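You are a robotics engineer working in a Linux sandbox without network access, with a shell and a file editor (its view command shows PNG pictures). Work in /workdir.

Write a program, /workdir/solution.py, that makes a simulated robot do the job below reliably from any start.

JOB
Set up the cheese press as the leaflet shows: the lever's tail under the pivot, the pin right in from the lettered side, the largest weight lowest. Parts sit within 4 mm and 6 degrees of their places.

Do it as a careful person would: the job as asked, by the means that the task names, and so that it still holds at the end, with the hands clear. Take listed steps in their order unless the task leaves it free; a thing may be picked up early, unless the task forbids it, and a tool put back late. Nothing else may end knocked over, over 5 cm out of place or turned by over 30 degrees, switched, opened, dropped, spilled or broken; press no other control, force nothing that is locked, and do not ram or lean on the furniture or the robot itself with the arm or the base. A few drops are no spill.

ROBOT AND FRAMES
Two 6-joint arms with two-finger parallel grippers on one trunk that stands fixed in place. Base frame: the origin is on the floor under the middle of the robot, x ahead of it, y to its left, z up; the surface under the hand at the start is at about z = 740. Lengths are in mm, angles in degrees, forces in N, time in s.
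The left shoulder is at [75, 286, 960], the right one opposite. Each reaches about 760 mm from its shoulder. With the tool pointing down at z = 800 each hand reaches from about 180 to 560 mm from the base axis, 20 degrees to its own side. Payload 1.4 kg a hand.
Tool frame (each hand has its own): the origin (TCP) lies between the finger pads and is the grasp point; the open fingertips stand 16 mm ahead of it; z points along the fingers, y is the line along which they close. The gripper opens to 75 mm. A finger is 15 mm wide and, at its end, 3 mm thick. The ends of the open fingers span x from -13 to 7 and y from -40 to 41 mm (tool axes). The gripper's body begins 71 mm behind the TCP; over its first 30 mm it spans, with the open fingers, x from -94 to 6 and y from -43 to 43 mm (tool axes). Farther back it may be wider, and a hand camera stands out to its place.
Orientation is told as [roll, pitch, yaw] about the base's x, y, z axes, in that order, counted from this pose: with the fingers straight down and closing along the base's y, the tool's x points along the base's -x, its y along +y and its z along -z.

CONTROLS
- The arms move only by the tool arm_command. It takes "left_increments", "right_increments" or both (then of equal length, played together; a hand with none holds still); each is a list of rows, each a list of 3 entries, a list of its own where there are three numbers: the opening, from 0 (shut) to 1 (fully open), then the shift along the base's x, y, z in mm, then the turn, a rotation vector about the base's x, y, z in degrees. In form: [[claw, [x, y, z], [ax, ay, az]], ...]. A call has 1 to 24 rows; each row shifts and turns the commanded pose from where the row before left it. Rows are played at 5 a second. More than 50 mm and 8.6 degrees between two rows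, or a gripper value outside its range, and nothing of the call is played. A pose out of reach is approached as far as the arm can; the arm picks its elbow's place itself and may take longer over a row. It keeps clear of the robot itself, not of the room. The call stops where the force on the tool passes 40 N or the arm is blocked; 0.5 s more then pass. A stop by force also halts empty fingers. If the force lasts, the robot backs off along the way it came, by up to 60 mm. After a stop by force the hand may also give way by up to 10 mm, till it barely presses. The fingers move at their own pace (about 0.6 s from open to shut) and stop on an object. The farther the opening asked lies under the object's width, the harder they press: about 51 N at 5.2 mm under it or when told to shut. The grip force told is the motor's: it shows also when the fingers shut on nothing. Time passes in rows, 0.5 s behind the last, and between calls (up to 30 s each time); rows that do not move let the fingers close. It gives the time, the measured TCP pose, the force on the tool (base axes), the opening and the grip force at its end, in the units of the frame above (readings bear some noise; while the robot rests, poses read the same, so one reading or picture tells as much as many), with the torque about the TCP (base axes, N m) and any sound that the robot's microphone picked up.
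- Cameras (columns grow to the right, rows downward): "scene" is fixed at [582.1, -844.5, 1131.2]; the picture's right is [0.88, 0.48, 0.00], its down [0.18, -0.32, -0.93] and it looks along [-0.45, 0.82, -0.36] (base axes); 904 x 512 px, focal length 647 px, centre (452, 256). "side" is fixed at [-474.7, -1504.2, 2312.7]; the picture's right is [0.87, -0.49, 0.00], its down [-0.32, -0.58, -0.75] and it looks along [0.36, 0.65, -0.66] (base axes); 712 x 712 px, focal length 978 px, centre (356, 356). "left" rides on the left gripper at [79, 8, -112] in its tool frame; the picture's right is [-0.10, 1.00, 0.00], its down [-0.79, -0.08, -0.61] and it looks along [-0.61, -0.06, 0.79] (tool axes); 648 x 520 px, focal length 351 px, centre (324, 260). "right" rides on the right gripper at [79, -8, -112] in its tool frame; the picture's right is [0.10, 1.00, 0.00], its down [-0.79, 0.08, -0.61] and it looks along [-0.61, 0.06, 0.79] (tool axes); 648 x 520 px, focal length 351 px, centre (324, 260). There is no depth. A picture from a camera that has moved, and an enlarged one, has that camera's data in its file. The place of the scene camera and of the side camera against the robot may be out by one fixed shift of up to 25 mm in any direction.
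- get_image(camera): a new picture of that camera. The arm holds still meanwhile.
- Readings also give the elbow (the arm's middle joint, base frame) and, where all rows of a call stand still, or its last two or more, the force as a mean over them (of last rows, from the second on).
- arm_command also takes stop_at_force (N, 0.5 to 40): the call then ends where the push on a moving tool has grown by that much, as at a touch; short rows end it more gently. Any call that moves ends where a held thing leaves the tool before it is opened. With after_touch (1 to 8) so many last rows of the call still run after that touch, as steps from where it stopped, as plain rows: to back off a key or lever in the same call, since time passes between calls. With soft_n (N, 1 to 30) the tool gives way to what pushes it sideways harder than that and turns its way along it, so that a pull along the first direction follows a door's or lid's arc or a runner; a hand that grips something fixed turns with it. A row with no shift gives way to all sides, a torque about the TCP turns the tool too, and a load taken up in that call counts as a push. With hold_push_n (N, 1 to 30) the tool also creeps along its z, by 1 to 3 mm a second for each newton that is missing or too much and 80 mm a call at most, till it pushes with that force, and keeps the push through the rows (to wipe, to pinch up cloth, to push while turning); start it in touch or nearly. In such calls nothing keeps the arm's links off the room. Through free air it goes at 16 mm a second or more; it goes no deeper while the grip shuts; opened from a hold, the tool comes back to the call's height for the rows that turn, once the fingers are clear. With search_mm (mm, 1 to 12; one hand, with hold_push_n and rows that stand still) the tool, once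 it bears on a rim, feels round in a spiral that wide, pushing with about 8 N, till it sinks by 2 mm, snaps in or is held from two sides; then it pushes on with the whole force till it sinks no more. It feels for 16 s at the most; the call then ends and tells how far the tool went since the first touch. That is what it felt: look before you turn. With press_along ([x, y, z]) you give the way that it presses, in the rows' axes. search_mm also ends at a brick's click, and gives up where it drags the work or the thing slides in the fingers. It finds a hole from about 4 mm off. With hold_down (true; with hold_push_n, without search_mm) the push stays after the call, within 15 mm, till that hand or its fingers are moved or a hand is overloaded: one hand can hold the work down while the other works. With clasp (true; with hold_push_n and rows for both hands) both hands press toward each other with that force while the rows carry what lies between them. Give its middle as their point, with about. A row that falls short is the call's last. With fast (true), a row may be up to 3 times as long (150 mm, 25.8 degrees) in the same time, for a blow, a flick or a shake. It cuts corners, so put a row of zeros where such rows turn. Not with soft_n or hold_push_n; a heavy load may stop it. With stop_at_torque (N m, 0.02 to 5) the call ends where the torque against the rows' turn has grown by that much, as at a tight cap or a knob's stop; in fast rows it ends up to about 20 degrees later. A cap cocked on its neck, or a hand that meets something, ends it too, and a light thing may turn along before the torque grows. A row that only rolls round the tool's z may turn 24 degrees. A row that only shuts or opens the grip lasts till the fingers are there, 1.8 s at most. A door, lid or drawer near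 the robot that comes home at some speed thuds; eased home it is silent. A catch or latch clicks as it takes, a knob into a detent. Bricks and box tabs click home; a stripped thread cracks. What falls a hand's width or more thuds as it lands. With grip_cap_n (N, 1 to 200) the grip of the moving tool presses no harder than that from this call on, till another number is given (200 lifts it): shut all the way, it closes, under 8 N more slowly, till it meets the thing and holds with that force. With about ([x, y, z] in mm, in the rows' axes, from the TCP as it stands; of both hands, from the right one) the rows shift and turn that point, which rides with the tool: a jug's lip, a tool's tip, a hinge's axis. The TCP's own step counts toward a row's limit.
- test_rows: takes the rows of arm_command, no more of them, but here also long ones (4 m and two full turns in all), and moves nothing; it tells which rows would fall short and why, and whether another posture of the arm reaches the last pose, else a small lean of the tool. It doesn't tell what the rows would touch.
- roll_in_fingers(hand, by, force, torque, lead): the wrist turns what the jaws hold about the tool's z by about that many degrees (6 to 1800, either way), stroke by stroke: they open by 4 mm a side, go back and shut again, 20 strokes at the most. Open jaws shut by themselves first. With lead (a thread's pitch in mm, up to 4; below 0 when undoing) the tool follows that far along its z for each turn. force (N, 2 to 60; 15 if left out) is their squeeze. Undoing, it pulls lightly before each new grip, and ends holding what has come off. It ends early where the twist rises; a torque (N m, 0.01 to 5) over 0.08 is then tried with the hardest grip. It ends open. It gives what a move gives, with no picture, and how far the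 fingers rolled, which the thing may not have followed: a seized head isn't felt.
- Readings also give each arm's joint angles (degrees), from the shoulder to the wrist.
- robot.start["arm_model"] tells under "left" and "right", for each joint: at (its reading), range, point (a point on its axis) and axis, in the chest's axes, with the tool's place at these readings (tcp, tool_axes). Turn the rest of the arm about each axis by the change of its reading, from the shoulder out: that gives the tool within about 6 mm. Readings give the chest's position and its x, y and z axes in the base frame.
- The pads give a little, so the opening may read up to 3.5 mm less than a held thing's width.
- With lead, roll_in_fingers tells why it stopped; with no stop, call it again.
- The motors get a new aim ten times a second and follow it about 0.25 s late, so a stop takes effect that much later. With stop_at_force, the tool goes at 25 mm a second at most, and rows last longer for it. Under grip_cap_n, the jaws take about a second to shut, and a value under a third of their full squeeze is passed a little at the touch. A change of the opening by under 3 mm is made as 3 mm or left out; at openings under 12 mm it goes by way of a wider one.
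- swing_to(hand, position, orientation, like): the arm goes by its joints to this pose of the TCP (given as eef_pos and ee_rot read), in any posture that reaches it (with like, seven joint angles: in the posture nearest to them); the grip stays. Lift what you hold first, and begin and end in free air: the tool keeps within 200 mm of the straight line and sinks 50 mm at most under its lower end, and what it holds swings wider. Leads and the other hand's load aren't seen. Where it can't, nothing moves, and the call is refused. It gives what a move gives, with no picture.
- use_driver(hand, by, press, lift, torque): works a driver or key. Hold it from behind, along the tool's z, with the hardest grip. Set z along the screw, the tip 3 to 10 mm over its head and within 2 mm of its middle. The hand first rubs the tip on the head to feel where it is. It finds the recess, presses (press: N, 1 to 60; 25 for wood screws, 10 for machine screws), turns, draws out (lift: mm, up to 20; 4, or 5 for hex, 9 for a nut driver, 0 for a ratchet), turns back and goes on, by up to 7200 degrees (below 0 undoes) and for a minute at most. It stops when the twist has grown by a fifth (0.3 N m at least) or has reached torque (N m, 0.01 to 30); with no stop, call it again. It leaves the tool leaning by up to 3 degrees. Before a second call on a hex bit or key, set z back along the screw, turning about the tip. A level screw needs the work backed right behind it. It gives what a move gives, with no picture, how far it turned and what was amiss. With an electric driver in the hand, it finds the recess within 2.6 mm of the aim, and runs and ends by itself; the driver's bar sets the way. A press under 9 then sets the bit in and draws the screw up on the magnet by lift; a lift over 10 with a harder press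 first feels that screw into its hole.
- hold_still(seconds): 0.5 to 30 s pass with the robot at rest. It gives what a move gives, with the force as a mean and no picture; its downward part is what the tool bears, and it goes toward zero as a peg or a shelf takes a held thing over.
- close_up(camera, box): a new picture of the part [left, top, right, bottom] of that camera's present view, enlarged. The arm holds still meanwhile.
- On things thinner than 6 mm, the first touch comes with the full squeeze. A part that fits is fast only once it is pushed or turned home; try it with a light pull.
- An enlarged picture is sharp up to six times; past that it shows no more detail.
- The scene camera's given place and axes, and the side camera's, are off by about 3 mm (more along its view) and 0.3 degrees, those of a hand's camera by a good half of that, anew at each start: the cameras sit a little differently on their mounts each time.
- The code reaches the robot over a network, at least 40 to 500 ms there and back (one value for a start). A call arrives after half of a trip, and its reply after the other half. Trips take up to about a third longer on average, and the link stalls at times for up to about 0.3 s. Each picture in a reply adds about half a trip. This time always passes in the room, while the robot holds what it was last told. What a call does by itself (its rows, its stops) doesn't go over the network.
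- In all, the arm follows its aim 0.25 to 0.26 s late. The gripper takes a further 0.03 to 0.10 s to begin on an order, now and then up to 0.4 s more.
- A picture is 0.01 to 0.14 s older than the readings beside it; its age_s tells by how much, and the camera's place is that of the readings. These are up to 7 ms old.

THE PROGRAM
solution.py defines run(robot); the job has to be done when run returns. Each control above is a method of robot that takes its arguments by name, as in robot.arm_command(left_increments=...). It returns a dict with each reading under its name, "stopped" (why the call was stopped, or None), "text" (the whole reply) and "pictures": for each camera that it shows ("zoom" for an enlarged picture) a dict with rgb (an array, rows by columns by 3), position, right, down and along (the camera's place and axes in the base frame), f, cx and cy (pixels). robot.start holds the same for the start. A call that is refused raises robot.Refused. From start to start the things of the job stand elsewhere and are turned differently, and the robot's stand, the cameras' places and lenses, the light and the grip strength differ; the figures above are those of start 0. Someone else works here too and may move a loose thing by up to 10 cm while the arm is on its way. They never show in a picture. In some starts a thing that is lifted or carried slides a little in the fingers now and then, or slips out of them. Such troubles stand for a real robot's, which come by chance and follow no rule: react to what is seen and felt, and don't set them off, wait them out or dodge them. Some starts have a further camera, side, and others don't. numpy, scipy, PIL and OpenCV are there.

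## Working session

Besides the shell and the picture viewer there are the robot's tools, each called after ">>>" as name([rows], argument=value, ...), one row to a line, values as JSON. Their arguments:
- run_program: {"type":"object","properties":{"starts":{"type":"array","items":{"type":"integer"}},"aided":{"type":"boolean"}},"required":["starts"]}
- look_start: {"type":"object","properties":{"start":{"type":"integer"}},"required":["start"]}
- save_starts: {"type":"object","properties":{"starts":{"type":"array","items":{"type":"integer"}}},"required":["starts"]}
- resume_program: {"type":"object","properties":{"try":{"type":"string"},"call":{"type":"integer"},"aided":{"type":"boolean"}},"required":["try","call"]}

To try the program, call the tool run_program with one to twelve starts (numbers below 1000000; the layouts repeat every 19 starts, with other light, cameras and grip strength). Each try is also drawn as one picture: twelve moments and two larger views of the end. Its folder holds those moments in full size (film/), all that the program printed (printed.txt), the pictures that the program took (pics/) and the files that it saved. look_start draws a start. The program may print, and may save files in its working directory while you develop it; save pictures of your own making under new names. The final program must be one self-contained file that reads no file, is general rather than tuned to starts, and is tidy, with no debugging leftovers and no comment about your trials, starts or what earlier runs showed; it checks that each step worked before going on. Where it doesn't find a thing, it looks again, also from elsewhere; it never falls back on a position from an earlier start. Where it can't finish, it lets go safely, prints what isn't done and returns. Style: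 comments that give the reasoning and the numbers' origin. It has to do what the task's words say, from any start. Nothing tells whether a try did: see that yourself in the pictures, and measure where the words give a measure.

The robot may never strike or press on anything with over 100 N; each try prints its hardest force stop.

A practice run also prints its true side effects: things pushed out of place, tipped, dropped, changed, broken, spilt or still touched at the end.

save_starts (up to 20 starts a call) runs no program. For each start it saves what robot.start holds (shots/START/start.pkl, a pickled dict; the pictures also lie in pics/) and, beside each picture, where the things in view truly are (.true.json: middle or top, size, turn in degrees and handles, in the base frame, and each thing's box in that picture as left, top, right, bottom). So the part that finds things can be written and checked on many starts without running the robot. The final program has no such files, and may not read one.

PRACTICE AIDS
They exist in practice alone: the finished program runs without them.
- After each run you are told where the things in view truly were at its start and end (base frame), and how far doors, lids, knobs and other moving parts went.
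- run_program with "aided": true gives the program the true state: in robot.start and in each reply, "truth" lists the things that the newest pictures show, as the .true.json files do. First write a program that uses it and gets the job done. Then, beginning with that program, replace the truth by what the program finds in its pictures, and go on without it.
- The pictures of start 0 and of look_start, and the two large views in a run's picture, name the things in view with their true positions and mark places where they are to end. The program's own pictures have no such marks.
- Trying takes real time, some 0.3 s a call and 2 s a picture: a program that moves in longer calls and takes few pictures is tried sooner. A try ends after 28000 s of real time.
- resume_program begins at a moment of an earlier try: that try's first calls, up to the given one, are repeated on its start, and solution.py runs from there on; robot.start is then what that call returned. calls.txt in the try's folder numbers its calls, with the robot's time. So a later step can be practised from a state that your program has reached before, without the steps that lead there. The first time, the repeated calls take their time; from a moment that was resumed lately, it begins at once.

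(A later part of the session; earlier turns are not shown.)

```bash
cd /workdir; cut -c1-230 runs/020_start9/log.txt | grep -v "look#\|zoom#" | head -120
```

```text
 615   0.0 c275 RESUMED 017_start9 275 mismatch 0.3 left ['pan', 'plate', 'mold', 'follower', 'plunger', 'lever']
 615   0.0 c275 == take lever
 616   0.0 c275 PLAN lever right cost 0.7 home pad [55.  0. 19.] lean 22
 648 521.4 c285  grip 0 -> 15.5
 648 521.4 c285 == push lever 14
 650 521.4 c286    retreat 14 13
 663 524.8 c289    step b was [-1.  -0.8  9.1] miss [-1.5 -2.3 -1.6 -0.7 -0.2 -0.7] ex 1.0 lead [-2.2  1.  -1.6] true [  1.1   1.1 146. ] est-true [ 0.7  0.5 -1.4] F [-5.0, -2.8, -3.1]
 671 527.9 c292    step f was [-1.5 -2.3 -1.6] miss [ 1.5 -1.5 -1.9 -0.7  0.1 -0.7] ex 0.7 lead [-1.  -2.  -1.8] true [ -1.9   0.3 147. ] est-true [ 0.7  0.5 -2.6] F [-3.6, -3.0, -1.5]
 680 531.1 c295    step f was [ 1.5 -1.5 -1.9] miss [ 0.8  0.1 -0.1 -0.3  0.3 -0.4] ex 0.0 lead [-0.5 -2.4 -1.8] true [ -2.   -1.7 145. ] est-true [ 1.7  1.2 -2.6] F [1.9, -0.2, 1.0]
 688 534.3 c298    step f was [ 0.8  0.1 -0.1] miss [ 0.8  0.2  0.3 -0.2  0.3 -0.3] ex 0.0 lead [-0.3 -3.  -1.5] true [ -1.   -1.7 144. ] est-true [ 0.8  1.2 -1.9] F [-4.5, -2.7, -1.7]
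 695 537.5 c301    step f was [0.8 0.2 0.3] miss [ 0.  -0.4  0.4 -0.2  0.3 -0.2] ex -0.8 lead [-0.8 -2.8 -1.4] true [ -1.    0.1 144. ] est-true [ 1.5  0.1 -2. ] F [-2.7, -1.6, -1.8]
 707 541.6 c304    step T was [ 0.1 -0.4 -8.9] miss [-0.6  0.9 -1.1  0.4 -0.   0.6] ex -0.4 lead [ 1.   0.7 -1.1] true [  1.9  -1.1 138. ] est-true [-1.7  0.8  0.8] F [4.6, 0.9, 5.7]
 712 545.5 c305  grip 28 -> 28.5
 712 545.5 c305    LEFT lever true [  1.9  -1.1 137. ] est-true [-1.7  0.8  1.8]
 719 549.3 c308    glanced true [  1.9  -1.1 137. ] est-true [-0.2  0.5  1.7]
 719 549.3 c308 == take lever
 719 549.3 c308 PLAN lever right cost 0.6 home pad [55.  0. 19.] lean 22
 738 565.1 c317  grip 0 -> 15.4
 738 565.1 c317 == push lever 14
 740 565.1 c318    retreat 14 13
 753 568.5 c321    step b was [-1.7  0.1  9.6] miss [-1.3 -1.9  0.9 -0.6 -0.6 -0.4] ex 0.6 lead [-2.   0.7  0.9] true [  0.1   0.2 144. ] est-true [ 1.6  1.3 -1.4] F [-6.5, -4.4, -3.0]
 762 571.7 c324    step f was [-1.4 -1.9  0.9] miss [-0.8 -1.3  0.1 -0.3 -0.1 -0.4] ex 0.0 lead [-0.9  0.4 -0.8] true [ -0.9   0.2 145. ] est-true [ 2.2  0.6 -2.2] F [-6.4, -3.7, -3.2]
 768 574.8 c327    step f was [-0.8 -1.3  0.1] miss [-0.  -0.7  0.2 -0.3 -0.2 -0.4] ex -0.6 lead [-1.2  0.2 -0.7] true [ -2.   -0.7 145. ] est-true [ 2.4  0.9 -2.3] F [-2.2, -1.3, -0.4]
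 782 578.6 c330    step T was [ 0.1 -0.7 -9.1] miss [-0.8  0.7 -1.8  0.4  0.5  0.5] ex -0.3 lead [ 0.9  0.8 -1.8] true [ -0.1  -0.9 138. ] est-true [0.6 0.7 1. ] F [3.7, 0.3, 5.6]
 786 582.0 c331  grip 28 -> 28.4
 786 582.0 c331    LEFT lever true [  1.9  -2.  137. ] est-true [-1.3  1.8  2. ]
 793 585.8 c334    glanced true [  1.9  -2.  137. ] est-true [-0.7  1.1  1.8]
 793 585.8 c334 == take lever
 794 585.8 c334 PLAN lever right cost 0.8 home pad [55.   0.  19.5] lean 30
 814 601.3 c343  grip 0 -> 15.4
 814 601.3 c343 == push lever 14
 816 601.3 c344    retreat 14 13
 827 604.6 c347    step b was [-0.9  1.2  8.9] miss [ 0.7 -0.7 -0.  -0.3 -0.6 -0.3] ex -0.1 lead [-1.  -1.1  0. ] true [ -2.    0.2 145. ] est-true [ 1.7  0.3 -1.5] F [-5.0, -3.8, -1.5]
 836 607.7 c350    step f was [ 0.5 -0.7 -0. ] miss [ 0.5 -0.6 -0.6 -0.2 -0.2 -0.3] ex -0.3 lead [-0.4 -0.4 -0.6] true [ -2.   -0.7 145. ] est-true [ 1.9  0.9 -1.4] F [0.7, -2.0, -0.8]
 848 611.5 c353    step T was [ 0.6 -0.6 -9.9] miss [ 0.   0.7 -1.3  0.5  0.3  0.3] ex -0.6 lead [ 0.9  0.2 -1.3] true [ -0.1  -0.9 138. ] est-true [-0.2  0.5  0.7] F [1.2, 0.0, 4.4]
 852 614.8 c354  grip 28 -> 28.4
 852 614.8 c354    LEFT lever true [  0.9  -1.  137. ] est-true [-1.2  0.6  1.7]
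 859 618.6 c357    glanced true [  0.9  -1.  137. ] est-true [-0.8  0.8  1.6]
 859 618.6 c357    HOME lever true [  0.9  -1.  137. ] est-true [-0.8  0.8  1.6] turn [-0.5  0.4 -0.2]
 859 618.6 c357 == take pin
 872 618.6 c357 PLAN pin right cost 8.0 down [ 304.9 -395.6  759. ] pad [-9.   0.   1.5] lean -15
 903 651.2 c366  grip 0 -> 19.6
 910 655.0 c368 == bring pin
 921 655.0 c368 PLAN pin right cost 7.5 down [ 296.7 -417.8  759. ] pad [-9.4 -0.   1.2] lean -15
 952 674.2 c374    step f was [ -0.9  -4.2 -21.4] miss [-0.8  0.1 -2.9 -0.2  0.2  0. ] ex -0.1 lead [-0.9 -0.3 -2.9] true [ 413.  -151.2   27. ] est-true [ 0.1 -1.6  2.1] F [0.0, 0.9, 1.4]
 959 676.9 c377    step T was [-0.8  0.1 -8.9] miss [-0.2 -0.4 -0.8 -0.5 -0.1 -0.1] ex -1.2 lead [ 0.4 -0.2 -0.8] true [ 412.9 -152.2   19. ] est-true [ 0.4 -1.4  2.1] F [-1.2, 1.1, 4.5]
 964 680.2 c378  grip 32.8 -> 32.6
 964 680.2 c378    LEFT pin true [ 412.9 -152.2   19. ] est-true [ 0.4 -1.4  2.1]
 970 684.0 c381    glanced true [ 412.9 -152.2   19. ] est-true [ 0.3 -1.6  1.1]
 970 684.0 c381 == take pin
 971 684.0 c381 PLAN pin right cost 0.7 home pad [-9.   0.   3.5] lean 30
 992 700.8 c390  grip 0 -> 19.4
 999 704.6 c392 == bring pin
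 999 704.6 c392 PLAN pin right cost 0.0 home pad [-9.5  0.2  3.4] lean 30
1018 716.5 c396    wide pin 3.0 False
1018 716.5 c396    wide pin 7.5 False
1026 720.2 c398    wide pin 3.0 False
1026 720.2 c398    wide pin 7.5 False
1033 724.0 c401    wide pin 3.0 False
1034 724.0 c401    wide pin 7.5 False
1036 724.0 c402    step f was [ 8.6 -1.1 -1.9] miss [-3.3  0.4 -0.5 -0.5  1.1  1. ] ex -1.0 lead [-3.3  0.5 -0. ] true [ -1.1 -66.4 149. ] est-true [-0.1  0.4  1.2] F [-4.3, -4.4, -1.5]
1041 727.8 c404    wide pin 3.0 False
1041 727.8 c404    wide pin 7.5 False
1044 727.8 c405    step f was [ 1.8  0.5 -0.4] miss [-0.8 -0.8  0.4 -0.1  0.5  0.2] ex -1.4 lead [-0.8 -1.   0.6] true [ -1.8 -64.4 149. ] est-true [-0.1  1.   0.8] F [-3.8, -3.7, -1.7]
1047 727.8 c406    glanced true [ -1.8 -64.4 149. ] est-true [-0.1  0.7  0.9]
1053 732.0 c409    step f was [ 2.9 -0.4  0.6] miss [-0.1 -0.  -0.4 -0.1  0.4  0.1] ex -0.8 lead [-0.1  0.1 -0.6] true [ -1.7 -61.4 150. ] est-true [0.1 0.7 0.7] F [-3.4, -4.2, -0.8]
1061 735.7 c412    step T was [ 8.4 -0.8 -0.3] miss [ 0.4 -0.7  0.1 -0.2  0.4 -0. ] ex -2.0 lead [ 0.4 -0.5  0.1] true [ -1.  -53.4 150. ] est-true [-0.2  0.7  0.3] F [-4.0, -5.2, -1.4]
1071 739.5 c415    step T was [ 7.7 -1.   0. ] miss [ 0.3 -0.5 -0.3 -0.   0.5 -0.3] ex -1.9 lead [ 0.7 -0.7 -0.2] true [ -0.7 -46.4 150. ] est-true [0.1 1.1 0.6] F [-1.3, -0.2, 0.1]
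1082 743.3 c418    step T was [ 8.3 -0.5 -0.3] miss [-0.6 -0.  -0.4 -0.2  0.1 -0.2] ex -2.2 lead [ 0.1 -0.6 -0.5] true [ -0.2 -37.4 150. ] est-true [0.1 1.  1.1] F [-4.0, -5.2, -1.0]
1092 746.9 c421    step T was [ 6.9 -0.3 -0.4] miss [ 1.   0.  -0.4 -0.1  0.1  0.3] ex -1.4 lead [ 1.1 -0.5 -0.7] true [  0.1 -31.4 150. ] est-true [-0.1  0.9  0.9] F [-4.3, -3.9, -1.5]
1103 751.0 c424    step T was [17.4 -0.3 -0.5] miss [ 1.6 -0.5 -0.4 -0.   0.2  0.2] ex -2.0 lead [ 2.7 -0.7 -1. ] true [ -0.8 -15.3 149. ] est-true [0.8 0.5 1.6] F [-4.2, -3.9, -0.7]
1109 754.9 c425  grip 32.8 -> 32.5
1109 754.9 c425    LEFT pin true [ -0.4 -17.4 150. ] est-true [0.5 2.6 0.7]
1116 758.6 c428    glanced true [ -0.4 -17.4 150. ] est-true [ 0.8  0.8 -0.2]
1116 758.6 c428    HOME pin true [ -0.4 -17.4 150. ] est-true [ 0.8  0.8 -0.2] turn [ 3.2 -1.6 90.7]
1116 758.6 c428 == take lever
1116 758.6 c428 PLAN lever right cost 0.9 home pad [55.   0.  19.5] lean 30
1142 780.5 c438  grip 0 -> 15.4
1142 780.5 c438 == push lever 14
1144 780.5 c439    retreat 14 13
1159 784.3 c442    step b was [-0.9 -4.4  9.2] miss [-1.2 -1.2  2.2  0.  -1.  -0.6] ex 0.4 lead [-0.8  1.2  2.1] true [ -0.9   0.2 142. ] est-true [ 2.4  0.2 -0.2] F [-3.9, -2.6, -3.3]
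1171 787.7 c445    step f was [-1.2 -1.2  2.2] miss [-1.   0.   1.5  0.1  0.4 -0. ] ex 0.2 lead [ 0.3  0.6 -0.7] true [ -2.    0.2 143. ] est-true [ 3.6 -0.2 -2.2] F [1.8, -0.5, -1.0]
1182 790.8 c448    step f was [-1.   0.   1.5] miss [-0.8 -0.   1.2  0.1  0.3  0. ] ex -0.0 lead [ 0.3  1.1 -1.1] true [ -2.    0.2 143. ] est-true [ 3.4 -0.1 -1.8] F [-5.4, -2.6, -3.0]
1196 794.9 c451    step T was [-0.7 -0.  -8.2] miss [-0.5 -1.2 -1.1 -0.1 -0.1  0.1] ex -0.1 lead [-1.2  0.2 -1.1] true [ -1.    0.1 138. ] est-true [1.1 1.2 0.9] F [0.9, -1.3, 2.3]
1201 798.3 c452  grip 28 -> 28.4
1201 798.3 c452    LEFT lever true [  0.    0.1 137. ] est-true [0.1 1.3 1.9]
1208 802.1 c455    glanced true [  0.    0.1 137. ] est-true [0.1 0.4 1.6]
1208 802.1 c455    HOME lever true [  0.    0.1 137. ] est-true [0.1 0.4 1.6] turn [-0.2  0.4 -0. ]
1208 802.1 c455 == take large weight
1208 802.1 c455 PLAN large weight right cost 0.3 home pad [ 0.   0.  10.7] lean 12
1236 829.4 c466  grip 0 -> 57.0
1244 833.2 c468 == bring large weight
1244 833.2 c468 PLAN large weight right cost 0.1 home pad [ 0.2  0.1 10.8] lean 12
1279 849.9 c477    step f was [-3.6  1.1 -8.7] miss [ 2.3 -0.6  2.9 -0.2 -0.8 -0.1] ex -1.6 lead [2.9 0.1 2.8] true [170.   -2.3 219. ] est-true [0.7 0.5 0.2] F [-2.8, -0.9, -5.1]
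1287 853.4 c480    step f was [ 2.1 -0.7 -2.3] miss [ 0.7 -0.9  1.  -0.3 -0.7 -0.2] ex -1.5 lead [ 0.4 -0.6  1. ] true [170.1  -1.3 216. ] est-true [ 0.1  0.8 -0. ] F [4.9, 1.6, -1.4]
1290 853.4 c481    glanced true [170.1  -1.3 216. ] est-true [0.1 0.3 0.9]
1297 857.3 c484    step f was [ 1.1 -0.9 -3.3] miss [ 0.2 -0.8 -0.1 -0.3 -0.5 -0.3] ex -0.6 lead [ 0.  -0.5 -0.1] true [170.1  -0.3 213. ] est-true [-0.1  0.3  0.6] F [7.3, 3.1, -0.5]
1305 861.0 c487    step T was [-0.3 -0.7 -8.6] miss [-0.  -0.4  0.2 -0.3 -0.2 -0.4] ex -2.0 lead [ 0.1 -0.2  0.2] true [170.1  -0.3 204. ] est-true [0.2 0.1 0.8] F [7.5, 2.1, -1.3]
1314 864.7 c490    step T was [-0.5 -0.5 -8.5] miss [-0.3 -0.6  0.2 -0.4 -0.1 -0.4] ex -1.9 lead [ 0.1 -0.6  0.4] true [170.1  -0.3 196. ] est-true [0.1 0.1 0.1] F [5.6, 1.3, -1.0]
1323 868.4 c493    step T was [-0.3 -0.5 -8.2] miss [-0.2 -0.4 -0.8 -0.5 -0.  -0.5] ex -1.6 lead [ 0.  -0.9 -0.4] true [170.1  -0.3 188. ] est-true [0.1 0.2 0.7] F [4.3, 1.6, 0.0]
1332 872.0 c496    step T was [ -0.3  -0.6 -10.6] miss [ 0.2 -0.3 -0.3 -0.1 -0.1 -0.3] ex -2.1 lead [ 0.4 -0.8 -0.7] true [170.1  -1.3 178. ] est-true [0.4 0.8 0.4] F [3.6, 1.5, -0.2]
1341 875.5 c499    step T was [ 0.3 -0.3 -7.5] miss [-0.5  0.5 -2.3 -0.1  0.4 -0.6] ex -0.1 lead [-0.3 -0.5 -3.1] true [170.1  -0.3 173. ] est-true [0.9 0.8 0.3] F [0.5, 0.0, -0.8]
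1350 879.2 c502    step T was [ -0.5   0.4 -10.7] miss [-0.2 -0.1 -0.2 -0.   0.3 -0.6] ex -1.8 lead [-0.4 -0.7 -3.3] true [170.1  -0.3 163. ] est-true [ 0.3  0.5 -0.2] F [0.4, 0.9, -1.3]
1355 884.1 c504  grip 70.0 -> 69.8
1355 884.1 c504    LEFT large weight true [169.2   0.8 161. ] est-true [0.8 0.8 2.3]
1362 887.9 c507    glanced true [169.2   0.8 161. ] est-true [ 1.5 -0.4  1.4]
1362 887.9 c507    HOME large weight true [169.2   0.8 161. ] est-true [ 1.5 -0.4  1.4] turn [  0.7   0.5 105.5]
1362 887.9 c507 == take pin
1363 887.9 c507 PLAN pin right cost 0.7 home pad [-12.   0.   3.] lean 22
1383 905.5 c514  grip 0 -> 19.1
1383 905.5 c514 == push pin 8
1385 905.5 c515    retreat 8 7
1401 909.4 c518    step b was [-11.4   2.3  -2.6] miss [-6.8  1.9 -0.3 -3.   1.5  1. ] ex 1.0 lead [-6.9  1.   0.5] true [ -0.4 -22.4 149. ] est-true [ 1.3 -0.3  0.2] F [4.5, 3.5, -0.9]
1412 913.4 c520    wide pin 3.0 False
1412 913.4 c520    wide pin 7.5 True
1417 913.4 c521    step b was [-6.9  1.3 -0.5] miss [  2.1  -1.1  -1.  -21.7   0.2  -2. ] ex 19.3 lead [-4.7 -0.1 -0.7] true [  0.5 -31.4 150. ] est-true [ 0.5 -0.4  0.6] F [-3.5, -3.1, -1.1]
1452 923.8 c525    step T was [ 2.4 -1.2 -1.1] miss [ 1.5 -2.2  0.3 -1.  -0.9 -0.9] ex -0.9 lead [ 1.7 -1.8  0.1] true [ -0.4 -30.3 149. ] est-true [ 0.  -0.7  1.9] F [-4.7, -4.9, 0.2]
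1471 928.2 c528    step T was [18.6 -1.2  0.1] miss [ 3.8 -1.1 -0.  -0.3  0.1  0. ] ex 0.2 lead [ 5.5 -2.1 -0.2] true [ -0.9 -16.3 149. ] est-true [-0.4  0.1  1.3] F [-5.7, -6.5, -0.8]
1486 931.7 c531    step T was [ 4.5 -1.  -0. ] miss [ 3.5 -1.2  0.1 -0.1 -0.   0.3] ex -0.1 lead [ 7.6 -2.8 -0.3] true [ -0.8 -15.3 149. ] est-true [-0.5  0.1  1.4] F [-7.5, -6.5, 0.4]
1500 935.3 c534    step T was [ 4.3 -1.2  0. ] miss [ 3.3 -0.9  0.1 -0.5 -0.2  0.5] ex -0.3 lead [ 9.7 -3.2 -0.4] true [ -0.8 -14.3 149. ] est-true [-0.2  0.   1.4] F [-7.7, -6.0, 0.7]
```

View /workdir/runs/020_start9/film.png

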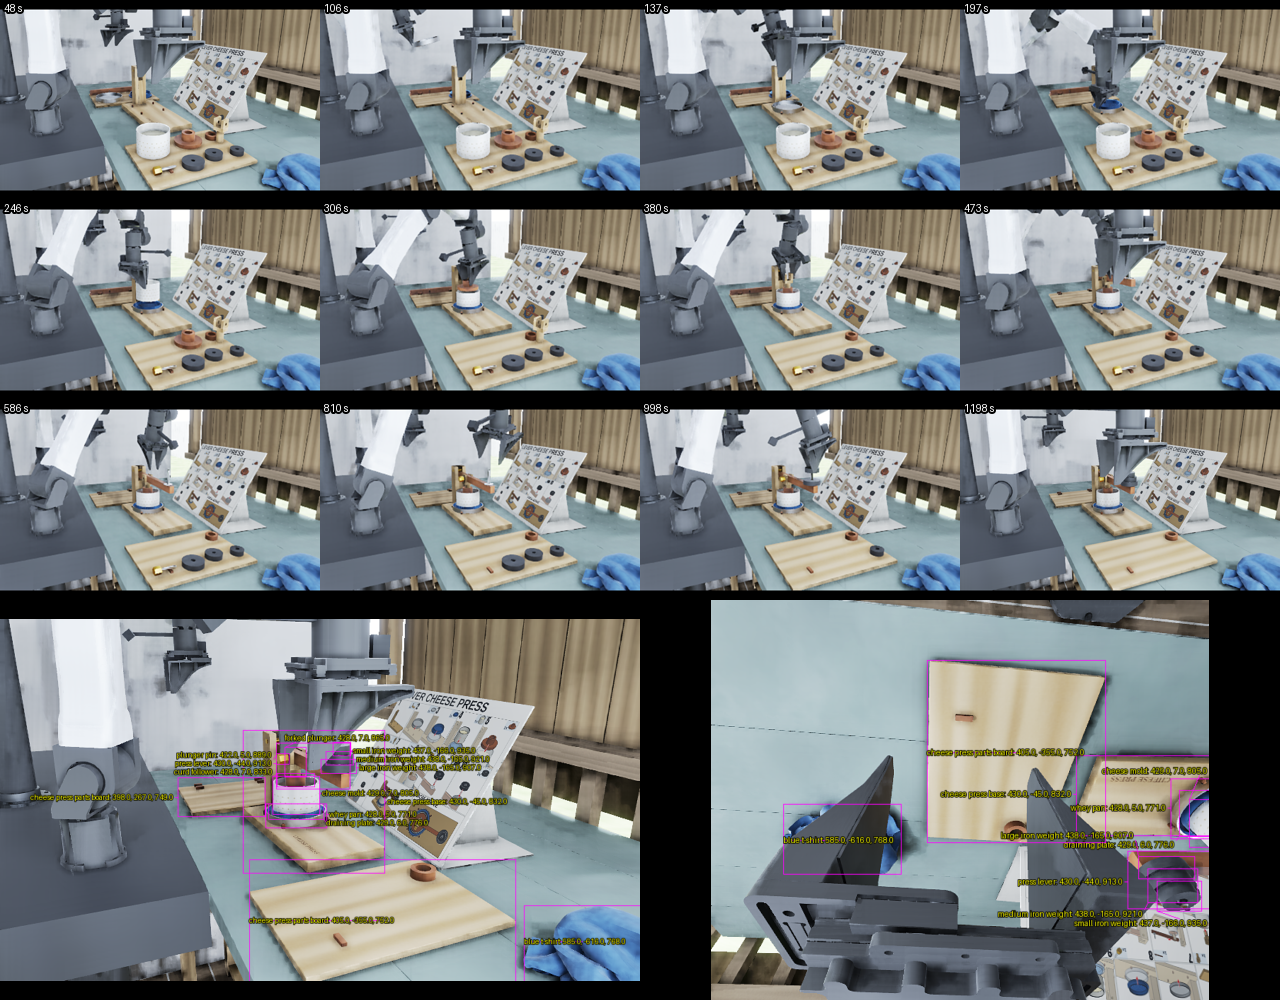

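```bash
cd /workdir; cut -c1-200 runs/020_start9/log.txt | grep -v "look#\|zoom#" | tail -n +121 | grep -v "step [fT]" ; cat dev/sm.py; cat dev/truthlib.py
```

```text
1538 947.2 c542  grip 32.8 -> 33.1
1538 947.2 c542    LEFT pin true [  0.3 -13.4 149. ] est-true [-2.5 -2.3  1.2]
1545 950.0 c545    glanced true [  0.3 -13.4 149. ] est-true [0.1 0.1 0.3]
1545 950.0 c545    HOME pin true [  0.3 -13.4 149. ] est-true [0.1 0.1 0.3] turn [14.5 10.  92.2]
1545 950.0 c545 == take medium weight
1546 950.0 c545 PLAN medium weight right cost 0.6 home pad [ 0.   0.  11.5] lean 22
1568 971.2 c554  grip 0 -> 47.3
1575 975.0 c556 == bring medium weight
1575 975.0 c556 PLAN medium weight right cost 0.0 home pad [-0.7  0.  11.5] lean 22
1612 990.1 c568    glanced true [170.8  12.7 212. ] est-true [ 0.5 -0.5  1.6]
1677 1016.3 c587  grip 60.0 -> 60.3
1677 1016.3 c587    LEFT medium weight true [169.8  11.7 174. ] est-true [0.5 0.5 1.2]
1684 1020.1 c590    glanced true [169.8  11.7 174. ] est-true [ 1.1 -0.4  1.6]
1684 1020.1 c590    HOME medium weight true [169.8  11.7 174. ] est-true [ 1.1 -0.4  1.6] turn [ 0.5  0.8 77.7]
1684 1020.1 c590 == take lever
1685 1020.1 c590 PLAN lever right cost 1.1 home pad [55.  0. 19.] lean 22
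1718 1045.8 c601  grip 0 -> 15.5
1718 1045.8 c601 == push lever 14
1720 1045.8 c602    retreat 14 13
1751 1050.2 c605    step b was [ 0.9 -7.7 10.7] miss [ 0.7  0.6  7.1  1.7 -2.8 -0.5] ex 0.8 lead [ 1.2 -0.2  7.1] true [ -1.   -1.7 139. ] est-true [ 0.5  0.3 -0. ] F [9.3, 3.7, -7.1]
1775 1054.5 c608    step b was [0.7 0.6 7.1] miss [-0.2  1.2  1.2  0.4 -0.6 -0.1] ex -0.1 lead [2.2 0.4 8.3] true [ -2.1  -1.8 145. ] est-true [ 2.6  0.5 -2.8] F [-4.1, -2.2, -13.1]
1910 1084.6 c631  grip 28 -> 28.3
1910 1084.6 c631    LEFT lever true [  0.2   2.3 136. ] est-true [-2.8 -5.1  3.8]
1916 1088.4 c634    glanced true [  0.2   2.3 136. ] est-true [-0.8 -0.1  2.1]
1916 1088.4 c634 == take lever
1917 1088.4 c634 PLAN lever right cost 1.0 home pad [55.  0. 19.] lean 22
1935 1102.3 c641  grip 0 -> 15.5
1935 1102.3 c641 == push lever 14
1937 1102.3 c642    retreat 14 13
1957 1106.2 c645    step b was [ 1.  -5.  10.4] miss [ 1.3 -1.6  7.8  0.4 -3.4 -0.9] ex 1.1 lead [-1.1 -0.8  7.8] true [ -0.9   0.2 138. ] est-true [-0.   0.2  1. ] F [-5.2, -2.3, -9.1]
1979 1110.6 c648    step b was [ 1.1 -1.6  7.8] miss [ 0.1  0.7  0.2 -0.1 -0.5 -0.1] ex -0.6 lead [ 0.1 -0.5  8. ] true [ -2.   -0.8 145. ] est-true [ 2.3 -0.  -1.8] F [-0.8, -1.3, -9.2]
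2032 1122.3 c655  grip 28 -> 28.4
2032 1122.3 c655    LEFT lever true [  0.   -0.8 136. ] est-true [0.2 0.7 1.7]
2039 1126.1 c658    glanced true [  0.   -0.8 136. ] est-true [-0.2  1.2  2. ]
2039 1126.1 c658    HOME lever true [  0.   -0.8 136. ] est-true [-0.2  1.2  2. ] turn [-0.   0.9  0.4]
2039 1126.1 c658 == take small weight
2039 1126.1 c658 PLAN small weight right cost 0.4 home pad [ 0.   0.  10.7] lean 12
2059 1145.1 c667  grip 0 -> 37.0
2068 1149.0 c669 == bring small weight
2068 1149.0 c669 PLAN small weight right cost 0.1 home pad [-1.5  0.1 10.7] lean 12
2113 1167.5 c682    glanced true [170.2   0.7 214. ] est-true [ 1.2 -0.2  1.2]
2161 1187.6 c695  grip 50.0 -> 50.0
2161 1187.6 c695    LEFT small weight true [171.2   0.7 188. ] est-true [ 0.4 -0.   0.6]
2168 1191.4 c698    glanced true [171.2   0.7 188. ] est-true [ 0.7 -0.2  1.4]
2168 1191.4 c698    HOME small weight true [171.2   0.7 188. ] est-true [ 0.7 -0.2  1.4] turn [  0.6   0.6 105.3]
2173 1198.0 c699 FINAL pan true [-0.   0.6 22. ] est-true [ 0.5  0.5 -0.2]
2173 1198.0 c699 FINAL plate true [-1.   1.7 26. ] est-true [ 1.1  0.2 -0.5]
2173 1198.0 c699 FINAL mold true [-2.   1.7 31. ] est-true [2.6 0.1 0.3]
2173 1198.0 c699 FINAL follower true [-2.   0.7 75. ] est-true [1.  0.4 1. ]
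2173 1198.0 c699 FINAL plunger true [-2.   0.7 87. ] est-true [0.4 0.7 1.2]
2173 1198.0 c699 FINAL lever true [  0.   -0.8 136. ] est-true [0.2 1.2 1.9]
2173 1198.0 c699 FINAL pin true [ -0.4 -17.4 149. ] est-true [0.7 0.1 0. ]
2173 1198.0 c699 FINAL large weight true [170.3   1.7 160. ] est-true [0.4 0.  1.2]
2173 1198.0 c699 FINAL medium weight true [170.3   1.7 174. ] est-true [ 1.2 -0.3  1.3]
2173 1198.0 c699 FINAL small weight true [171.2   0.7 188. ] est-true [ 0.7 -0.2  1.4]
2173 1198.0 c699 END
import sys,re,glob
for d in sorted(glob.glob(f'/workdir/runs/{sys.argv[1]}*')):
    if len(sys.argv)>2 and d.split('start')[-1] not in sys.argv[2:]: continue
    out=[]; l=''
    for l in open(d+'/log.txt'):
        if '== bring' in l: out.append('\n   '+l.split('bring')[1].strip()[:6]+' ')
        elif ' step ' in l: out.append(l.split(' step ')[1][0])
        elif 'PLAN' in l and ' down ' in l: out.append('v')
        elif 'HOME' in l: out.append(' H '+re.sub(r' +',' ',l[l.find('true'):l.find('turn')].strip()).replace('est-true','e').replace('true ',''))
        elif 'FAIL in' in l and any('FAIL in '+k in l for k in ('take','bring','locate','back_off')): out.append('\n   ! '+l.strip()[:16]+' '+l.split('FAIL in')[1].strip()[:90])
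        elif 'CRASH' in l: out.append('\n   CRASH')
    print(d.split('/')[-1],''.join(out),'\n  ',l.strip()[:60])
import numpy as np
from scipy.spatial.transform import Rotation
def frame(p=(0,0,0),t=(0,0,0)):
    T=np.eye(4); T[:3,:3]=Rotation.from_rotvec(t,degrees=True).as_matrix(); T[:3,3]=p; return T
NAMES={'cheese press base':'base','whey pan':'pan','draining plate':'plate','cheese mold':'mold','curd follower':'follower','forked plunger':'plunger','press lever':'lever','plunger pin':'pin','large iron weight':'large weight','medium iron weight':'medium weight','small iron weight':'small weight','cheese press leaflet':'leaflet'}
def truths(truth):
    P={}
    for t in truth:
        n=NAMES.get(t['name'])
        if t['name'].endswith('parts board'): n='right board' if t['size'][2]>20 else 'left board'
        if n=='pin': P[n]=frame(t['centre'],[0,0,t['yaw']+90])@frame([-12,0,0])
        elif n=='leaflet': P[n]=frame(t['centre'],[0,0,t['yaw']+90])@frame([-96.5,0,-t['size'][2]/2])
        elif n: P[n]=frame(t['centre'],[0,0,t['yaw']])@frame([{'base':-50,'lever':-49}.get(n,0),0,-t['size'][2]/2])
    return P
```

```bash
cd /workdir; cut -c1-200 runs/020_start9/log.txt | awk '/c39[2-9]|c40[0-9]|c41[0-9]|c42[0-8]|c50[5-9]|c51[0-9]|c52[0-5]/' | grep "look#\|zoom#" | cut -c1-190; cat dev/crop.py; cat src/d_view.py | sed -n 60,198p
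```

```text
 999 704.6 c392 look#185 r rightB:0.78 leafl:0.66 large:0.70 mediu:0.64 small:0.66 pin:0.77 holde:0.68 base:0.39! leftB:0.69 pan:0.58
1018 716.5 c396 look#186 r base:0.71 lever:0.73 plate:0.68 pan:0.81 mold:0.61 leafl:0.49! plung:0.74 leftB:0.85 follo:0.57 rightB:0.85 pin:0.40! holde:0.77
1026 720.2 c398 look#187 r base:0.68 pan:0.80 lever:0.72 plate:0.68 leafl:0.54! leftB:0.74 mold:0.66 pin:0.40! rightB:0.83 plung:0.77 follo:0.57
1029 720.2 c399 zoom#188 r mold:0.66 base:0.68 pin:0.72 plung:0.76 follo:0.63 leafl:0.55 lever:0.84
1033 724.0 c401 look#189 r base:0.65 pan:0.82 plate:0.64 leafl:0.54! mold:0.68 leftB:0.72 lever:0.76 pin:0.36! rightB:0.82 plung:0.80 follo:0.56
1036 724.0 c402 zoom#190 r mold:0.69 plung:0.74 pin:0.71 base:0.73 follo:0.70 leafl:0.53! lever:0.85
1041 727.8 c404 look#191 r base:0.67 pan:0.82 plate:0.64 leafl:0.54! mold:0.67 leftB:0.77 lever:0.75 plung:0.81 pin:0.43! rightB:0.82 follo:0.62
1044 727.8 c405 zoom#192 r plung:0.75 mold:0.69 pin:0.69 base:0.73 follo:0.71 leafl:0.52! lever:0.84
1047 727.8 c406 zoom#193 s base:0.61 lever:0.82 mold:0.82 plung:0.70 leftB:0.78 follo:0.72 pin:0.79
1051 732.0 c408 look#194 r base:0.68 pan:0.79 plate:0.64 leafl:0.54! mold:0.67 leftB:0.77 lever:0.78 pin:0.63 rightB:0.85 plung:0.78 follo:0.63
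1053 732.0 c409 zoom#195 r plung:0.70 mold:0.68 pin:0.72 base:0.73 follo:0.72 leafl:0.41! lever:0.82
1058 735.7 c411 look#196 r base:0.66 pan:0.81 plate:0.64 leafl:0.54! mold:0.64 leftB:0.77 lever:0.74 plung:0.73 pin:0.55 follo:0.60 rightB:0.75
1061 735.7 c412 zoom#197 r pin:0.82 mold:0.69 plung:0.73 follo:0.76 base:0.74 leafl:0.36! lever:0.88
1067 739.5 c414 look#198 r base:0.66 pan:0.84 plate:0.66 leafl:0.54! mold:0.65 lever:0.77 leftB:0.77 follo:0.63 plung:0.76 pin:0.54 rightB:0.72
1071 739.5 c415 zoom#199 r pin:0.83 follo:0.74 plung:0.76 mold:0.63 leafl:0.39! base:0.89 lever:0.85
1078 743.3 c417 look#200 r base:0.67 pan:0.81 leafl:0.56! mold:0.65 plate:0.66 lever:0.78 leftB:0.75 follo:0.59 plung:0.81 pin:0.61 rightB:0.65
1082 743.3 c418 zoom#201 r plung:0.74 follo:0.73 pin:0.83 mold:0.59 leafl:0.48! lever:0.85 base:0.92
1089 746.9 c420 look#202 r base:0.67 pan:0.87 mold:0.61 leafl:0.59! plate:0.61 lever:0.79 follo:0.64 leftB:0.78 plung:0.78 pin:0.66 rightB:0.65
1092 746.9 c421 zoom#203 r plung:0.75 pin:0.86 follo:0.74 mold:0.55 leafl:0.52! lever:0.87
1099 751.0 c423 look#204 r base:0.64 plate:0.72 mold:0.63 pan:0.87 leafl:0.70! plung:0.77 follo:0.65 lever:0.79 leftB:0.75 pin:0.76 rightB:0.63
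1103 751.0 c424 zoom#205 r plung:0.80 pin:0.87 mold:0.48! lever:0.89 leafl:0.65! follo:0.82
1114 758.6 c427 look#206 r base:0.65 mold:0.67 leafl:0.53! lever:0.80 plung:0.69 follo:0.64 pan:0.86 plate:0.75 pin:0.76 leftB:0.83 rightB:0.77
1116 758.6 c428 zoom#207 s base:0.63 lever:0.85 mold:0.82 plung:0.73 follo:0.73 pin:0.87 leftB:0.78 leafl:0.75
1360 887.9 c506 look#249 r pan:0.86 leafl:0.56 base:0.74 large:0.76 plate:0.69 lever:0.69 rightB:0.90 plung:0.68 mold:0.80 holde:0.81 pin:0.64 follo:0.66 leftB:0.68
1362 887.9 c507 zoom#250 s base:0.62 mold:0.83 lever:0.82 leafl:0.70! plung:0.72 large:0.78 follo:0.66 pin:0.50 pan:0.83 plate:0.70 leftB:0.75
1369 895.2 c509 look#251 r base:0.64 mold:0.65 plate:0.68 pan:0.85 lever:0.80 plung:0.71 follo:0.62 leafl:0.41! pin:0.57 leftB:0.84 large:0.86 rightB:0.77
1374 899.0 c511 look#252 r base:0.65 mold:0.66 plate:0.69 pan:0.84 leafl:0.65! plung:0.72 lever:0.80 follo:0.63 pin:0.55 leftB:0.83 large:0.83 rightB:0.78
1379 902.9 c513 look#253 r base:0.62 pan:0.85 plate:0.72 mold:0.63 plung:0.69 follo:0.66 leafl:0.82! lever:0.84 leftB:0.79 pin:0.53
1385 905.5 c515 look#254 r base:0.62 pan:0.85 plate:0.69 mold:0.67 follo:0.61 leafl:0.76! lever:0.82 leftB:0.78 plung:0.86 pin:0.70
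1397 909.4 c517 look#255 r base:0.62 pan:0.80 plate:0.68 mold:0.67 follo:0.64 leftB:0.76 lever:0.81 leafl:0.85 pin:0.70 plung:0.86
1401 909.4 c518 zoom#256 r plung:0.86 pin:0.84 mold:0.55 follo:0.64 leafl:0.75 lever:0.88 base:0.92
1412 913.4 c520 look#257 r base:0.63 pan:0.83 mold:0.69 plate:0.64 leftB:0.76 lever:0.79 follo:0.63 leafl:0.87 pin:0.35! plung:0.88
1417 913.4 c521 zoom#258 r mold:0.62 pin:0.80 plung:0.83 follo:0.72 base:0.76 leafl:0.79 lever:0.89
1447 923.8 c524 look#259 r base:0.66 pan:0.82 plate:0.67 mold:0.68 leafl:0.68! rightB:0.83 lever:0.81 follo:0.63 leftB:0.80 holde:0.81 plung:0.79 large:0.83 pin:0.70
1452 923.8 c525 zoom#260 r mold:0.69 follo:0.72 pin:0.80 plung:0.80 leafl:0.96! lever:0.88
"""crop.py RUN name halfpx cols W n... : raw and overlay round a part -> m.png ; n<0 raw only"""
from dv import *
R=records(sys.argv[1]); name=sys.argv[2].replace('_',' '); h=int(sys.argv[3]); ims=[]; L=[]
for n in map(int,sys.argv[6:]):
    w,v,T=at_look(R,abs(n)); f=w.study(v) if n>0 else {}; s=max(1,int(sys.argv[5])/(2*h))
    c=v.project(apply(w.relative(name,v.camera)[0],SHAPES[name].middle)); hh=min(h,*(v.size//2)); c=np.clip(c,hh,v.size-hh).astype(int)
    for im in [cv2.resize(v.rgb,None,fx=s,fy=s,interpolation=cv2.INTER_CUBIC)]+([overlay(w,v,v.rgb,s)] if n>0 else []):
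        ims.append(im[int((c[1]-hh)*s):int((c[1]+hh)*s),int((c[0]-hh)*s):int((c[0]+hh)*s)]); L.append(abs(n))
mont(ims,int(sys.argv[4]),int(sys.argv[5]),labels=L)

    def colour(self, name):
        """1 where the picture has the thing's colour."""
        if COLOURS[name] not in self.cache:
            low, high = np.transpose(COLOURS[name])
            lab = cv2.GaussianBlur(self.lab, (0, 0), 1)
            self.cache[COLOURS[name]] = ((lab >= low) & (lab <= high)).all(2).astype(np.float32)
        return self.cache[COLOURS[name]]

    def edge_near(self, pixels, normals, reach):
        """Offset along each normal of the nearest clear edge, and its clearness from 0 to 1."""
        blur = max(0.7, round(reach / 4, 1))
        if ('smooth', blur) not in self.cache:
            self.cache['smooth', blur] = self.smooth(blur)
        steps = np.linspace(-reach, reach, 21)
        along, across = normals[:, None, ::-1] * [blur, -blur], normals[:, None] * blur
        line = pixels[:, None] + steps[:, None] * normals[:, None]
        rise = sum(sign * self.read(self.cache['smooth', blur], line + sign * across + k * along, cv2.BORDER_REPLICATE)
                   for sign in (1, -1) for k in (-2, 0, 2))
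        rise = norm(rise) / 3
        before, at, after = rise[:, :-2], rise[:, 1:-1], rise[:, 2:]
        clear = ((at >= before) & (at > after)) * at ** 2 / (at ** 2 + (4 * self.FAINT) ** 2)
        best = np.arange(len(at)), (clear * np.exp(-2 * (steps[1:-1] / reach) ** 2)).argmax(1)
        vertex = 0.5 * (before - after)[best] / np.minimum((before - 2 * at + after)[best], -1e-6)
        return steps[1:-1][best[1]] + reach / 10 * vertex.clip(-1, 1), clear[best]


class Outline:
    """The edges and the skin of a shape that a picture shows, at a pose in camera axes."""

    def __init__(self, view, shape, pose, solids=(), count=400):
        edges = shape.edges_from(inv(pose)[:3, 3])
        points, tangents = apply(pose, edges[:, :3]), edges[:, 3:6] @ pose[:3, :3].T
        strides = view.project(points + shape.FINE * tangents) - view.project(points)
        length = np.cumsum(norm(strides) * view.shows(points))
        self.spacing = max(3.0, length[-1] / count)
        keep = np.flatnonzero(np.diff(length // self.spacing, prepend=0))
        eye, itself = np.zeros(3), (shape, pose, -0.3)
        keep = keep[~hidden(points[keep], eye, [itself, *solids])]
        self.points, self.weights = points[keep], edges[keep, 6]
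        self.normals = unit(strides[keep, ::-1] * [-1, 1])
        self.doubled = np.c_[self.normals[:, 0] ** 2 - self.normals[:, 1] ** 2, 2 * self.normals.prod(1)]
        self.length = self.spacing * self.weights.sum()     # in pixels
        skin = apply(pose, thinned(shape.paint, count // 2))
        skin = skin[~hidden(skin, eye, [itself])]
        self.skin = skin[view.shows(skin) & ~hidden(skin, eye, solids)]
        self.share = len(self.skin) / max(len(skin), 1)     # so much of the shape is in plain view
        self.view, self.origin = view, pose[:3, 3]

    def slopes(self, points):
        """How the pixels of points move with a shift and a turn of the shape: (n, 2, 6)."""
        x, y, z = points.T
        pinhole = np.moveaxis([[1 / z, 0 * z, -x / z ** 2], [0 * z, 1 / z, -y / z ** 2]], 2, 0) * self.view.focal
        return np.dstack([pinhole, np.radians(np.cross((points - self.origin)[:, None], pinhole))])

    def normal_slopes(self):
        return np.einsum('ni,nij->nj', self.normals, self.slopes(self.points))

    def edge_score(self, pixels, blur, mask=None):
        """From -1 to 1: how well the edges, put at each row of pixels, lie along those of the picture."""
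        field, weights = self.view.read(self.view.field(blur), pixels), self.weights / self.weights.sum()
        if mask is None:
            return field.reshape(len(pixels), -1) @ (self.doubled * weights[:, None]).ravel()
        seen = self.view.read(mask, pixels)
        return (np.einsum('pnk,nk->pn', field, self.doubled) * seen) @ weights / np.sqrt(np.maximum(seen @ weights, 0.2))


class Fit:
    """A thing's pose in camera axes, fitted to a picture from a guess with a covariance."""
    LEAST = 40      # pixels of edge that a fit needs

    def __init__(self, view, name, guess, cov, solids):
        self.view, self.name, self.solids = view, name, solids
        self.pose, self.quality = guess, 0.0
        self.shape = solids_shape(name, view)
        if self.search(cov) and self.refine(guess, np.linalg.inv(cov)):
            self.judge()

    def trace(self, count):
        self.outline = Outline(self.view, self.shape, self.pose, self.solids, count)
        self.length, self.share = self.outline.length, self.outline.share
        return self.length > self.LEAST

    def search(self, cov):
        """Try poses at random, then ever closer round the best ones in an ever sharper picture."""
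        if not self.trace(300):
            return False
        view, outline, random = self.view, self.outline, np.random.default_rng(0)
        root = np.linalg.cholesky(cov)
        _, spreads, axes = np.linalg.svd(outline.normal_slopes() @ root, full_matrices=False)
        spreads, root = spreads / np.sqrt(len(outline.points)), root @ axes.T
        skin = thinned(outline.skin, 30)
        points = np.vstack([outline.points, skin])
        pixels, slopes = view.project(points), (outline.slopes(points) @ root).reshape(-1, len(spreads))
        blur, n = np.clip(spreads[0] / 2.5, 1.4, 8), len(outline.points)
        tries = 1.4 * random.normal(size=(int(np.clip(150 * np.prod(1 + spreads / blur), 400, 5000)), len(spreads)))
        for blur in np.maximum(blur / 1.6 ** np.arange(2 + int(np.log(blur / 1.4) / np.log(1.6))), 1.4):
            moved = pixels + (tries @ slopes.T).reshape(len(tries), -1, 2)
            score = outline.edge_score(moved[:, :n], blur) - 0.004 * (tries ** 2).sum(1)
            if len(skin):
                score += 0.2 * view.read(view.colour(self.name), moved[:, n:]).mean(1)
            best = tries[np.argsort(-score)[:25]]
            jitter = random.normal(size=(24, *best.shape)) * np.minimum(0.6, 0.5 * blur / (spreads + 1e-9))
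            tries = np.vstack([best, *(best + jitter)])
        self.pose = nudged(self.pose, root @ best[0])
        return True

    def refine(self, guess, stiffness):
        """Pull the outline onto the nearest edges; keep the equations for the filter."""
        for reach in (4, 3, 2.5, 2.5):
            if not self.trace(500):
                return False
            outline = self.outline
            # Edges are found to half a pixel, and the models are true to 0.25 mm.
            noise = np.hypot(0.5, 0.25 * self.view.focal / np.median(outline.points[:, 2]))
            reach *= max(1, noise / 0.8)
            offsets, clear = self.view.edge_near(self.view.project(outline.points), outline.normals, reach)
            weights = outline.weights * clear / (1 + (2.5 * offsets / reach) ** 2) ** 2
            # Neighbours along an edge err alike, so all points together count as 40 at the most.
            weights = np.sqrt(weights / (1 + weights.sum() / 40))[:, None] / noise
            rows = np.linalg.qr(weights * np.c_[outline.normal_slopes(), offsets], mode='r')
            self.slopes, self.offsets, self.at = rows[:6, :6], rows[:6, 6], self.pose
            pull = self.slopes.T @ self.offsets - stiffness @ difference(guess, self.pose)
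            self.pose = nudged(self.pose, np.linalg.solve(self.slopes.T @ self.slopes + stiffness, pull))
        self.met = clear * np.exp(-(offsets / (2 * noise)) ** 2)
        return True

    def judge(self):
        view, outline = self.view, self.outline
        self.edges = np.average(self.met, weights=outline.weights)
        self.aligned = outline.edge_score(view.project(outline.points)[None], 1.4)[0]
        self.colour = view.read(view.colour(self.name), view.project(outline.skin)[None]).mean() if len(outline.skin) > 4 else 0.5
        self.quality = (self.edges + self.aligned) / 2 * min(1, 0.6 + self.colour)


def solids_shape(name, view):
    return hand_shape(view.posture[name][1]) if name in HANDS else SHAPES[name]
```

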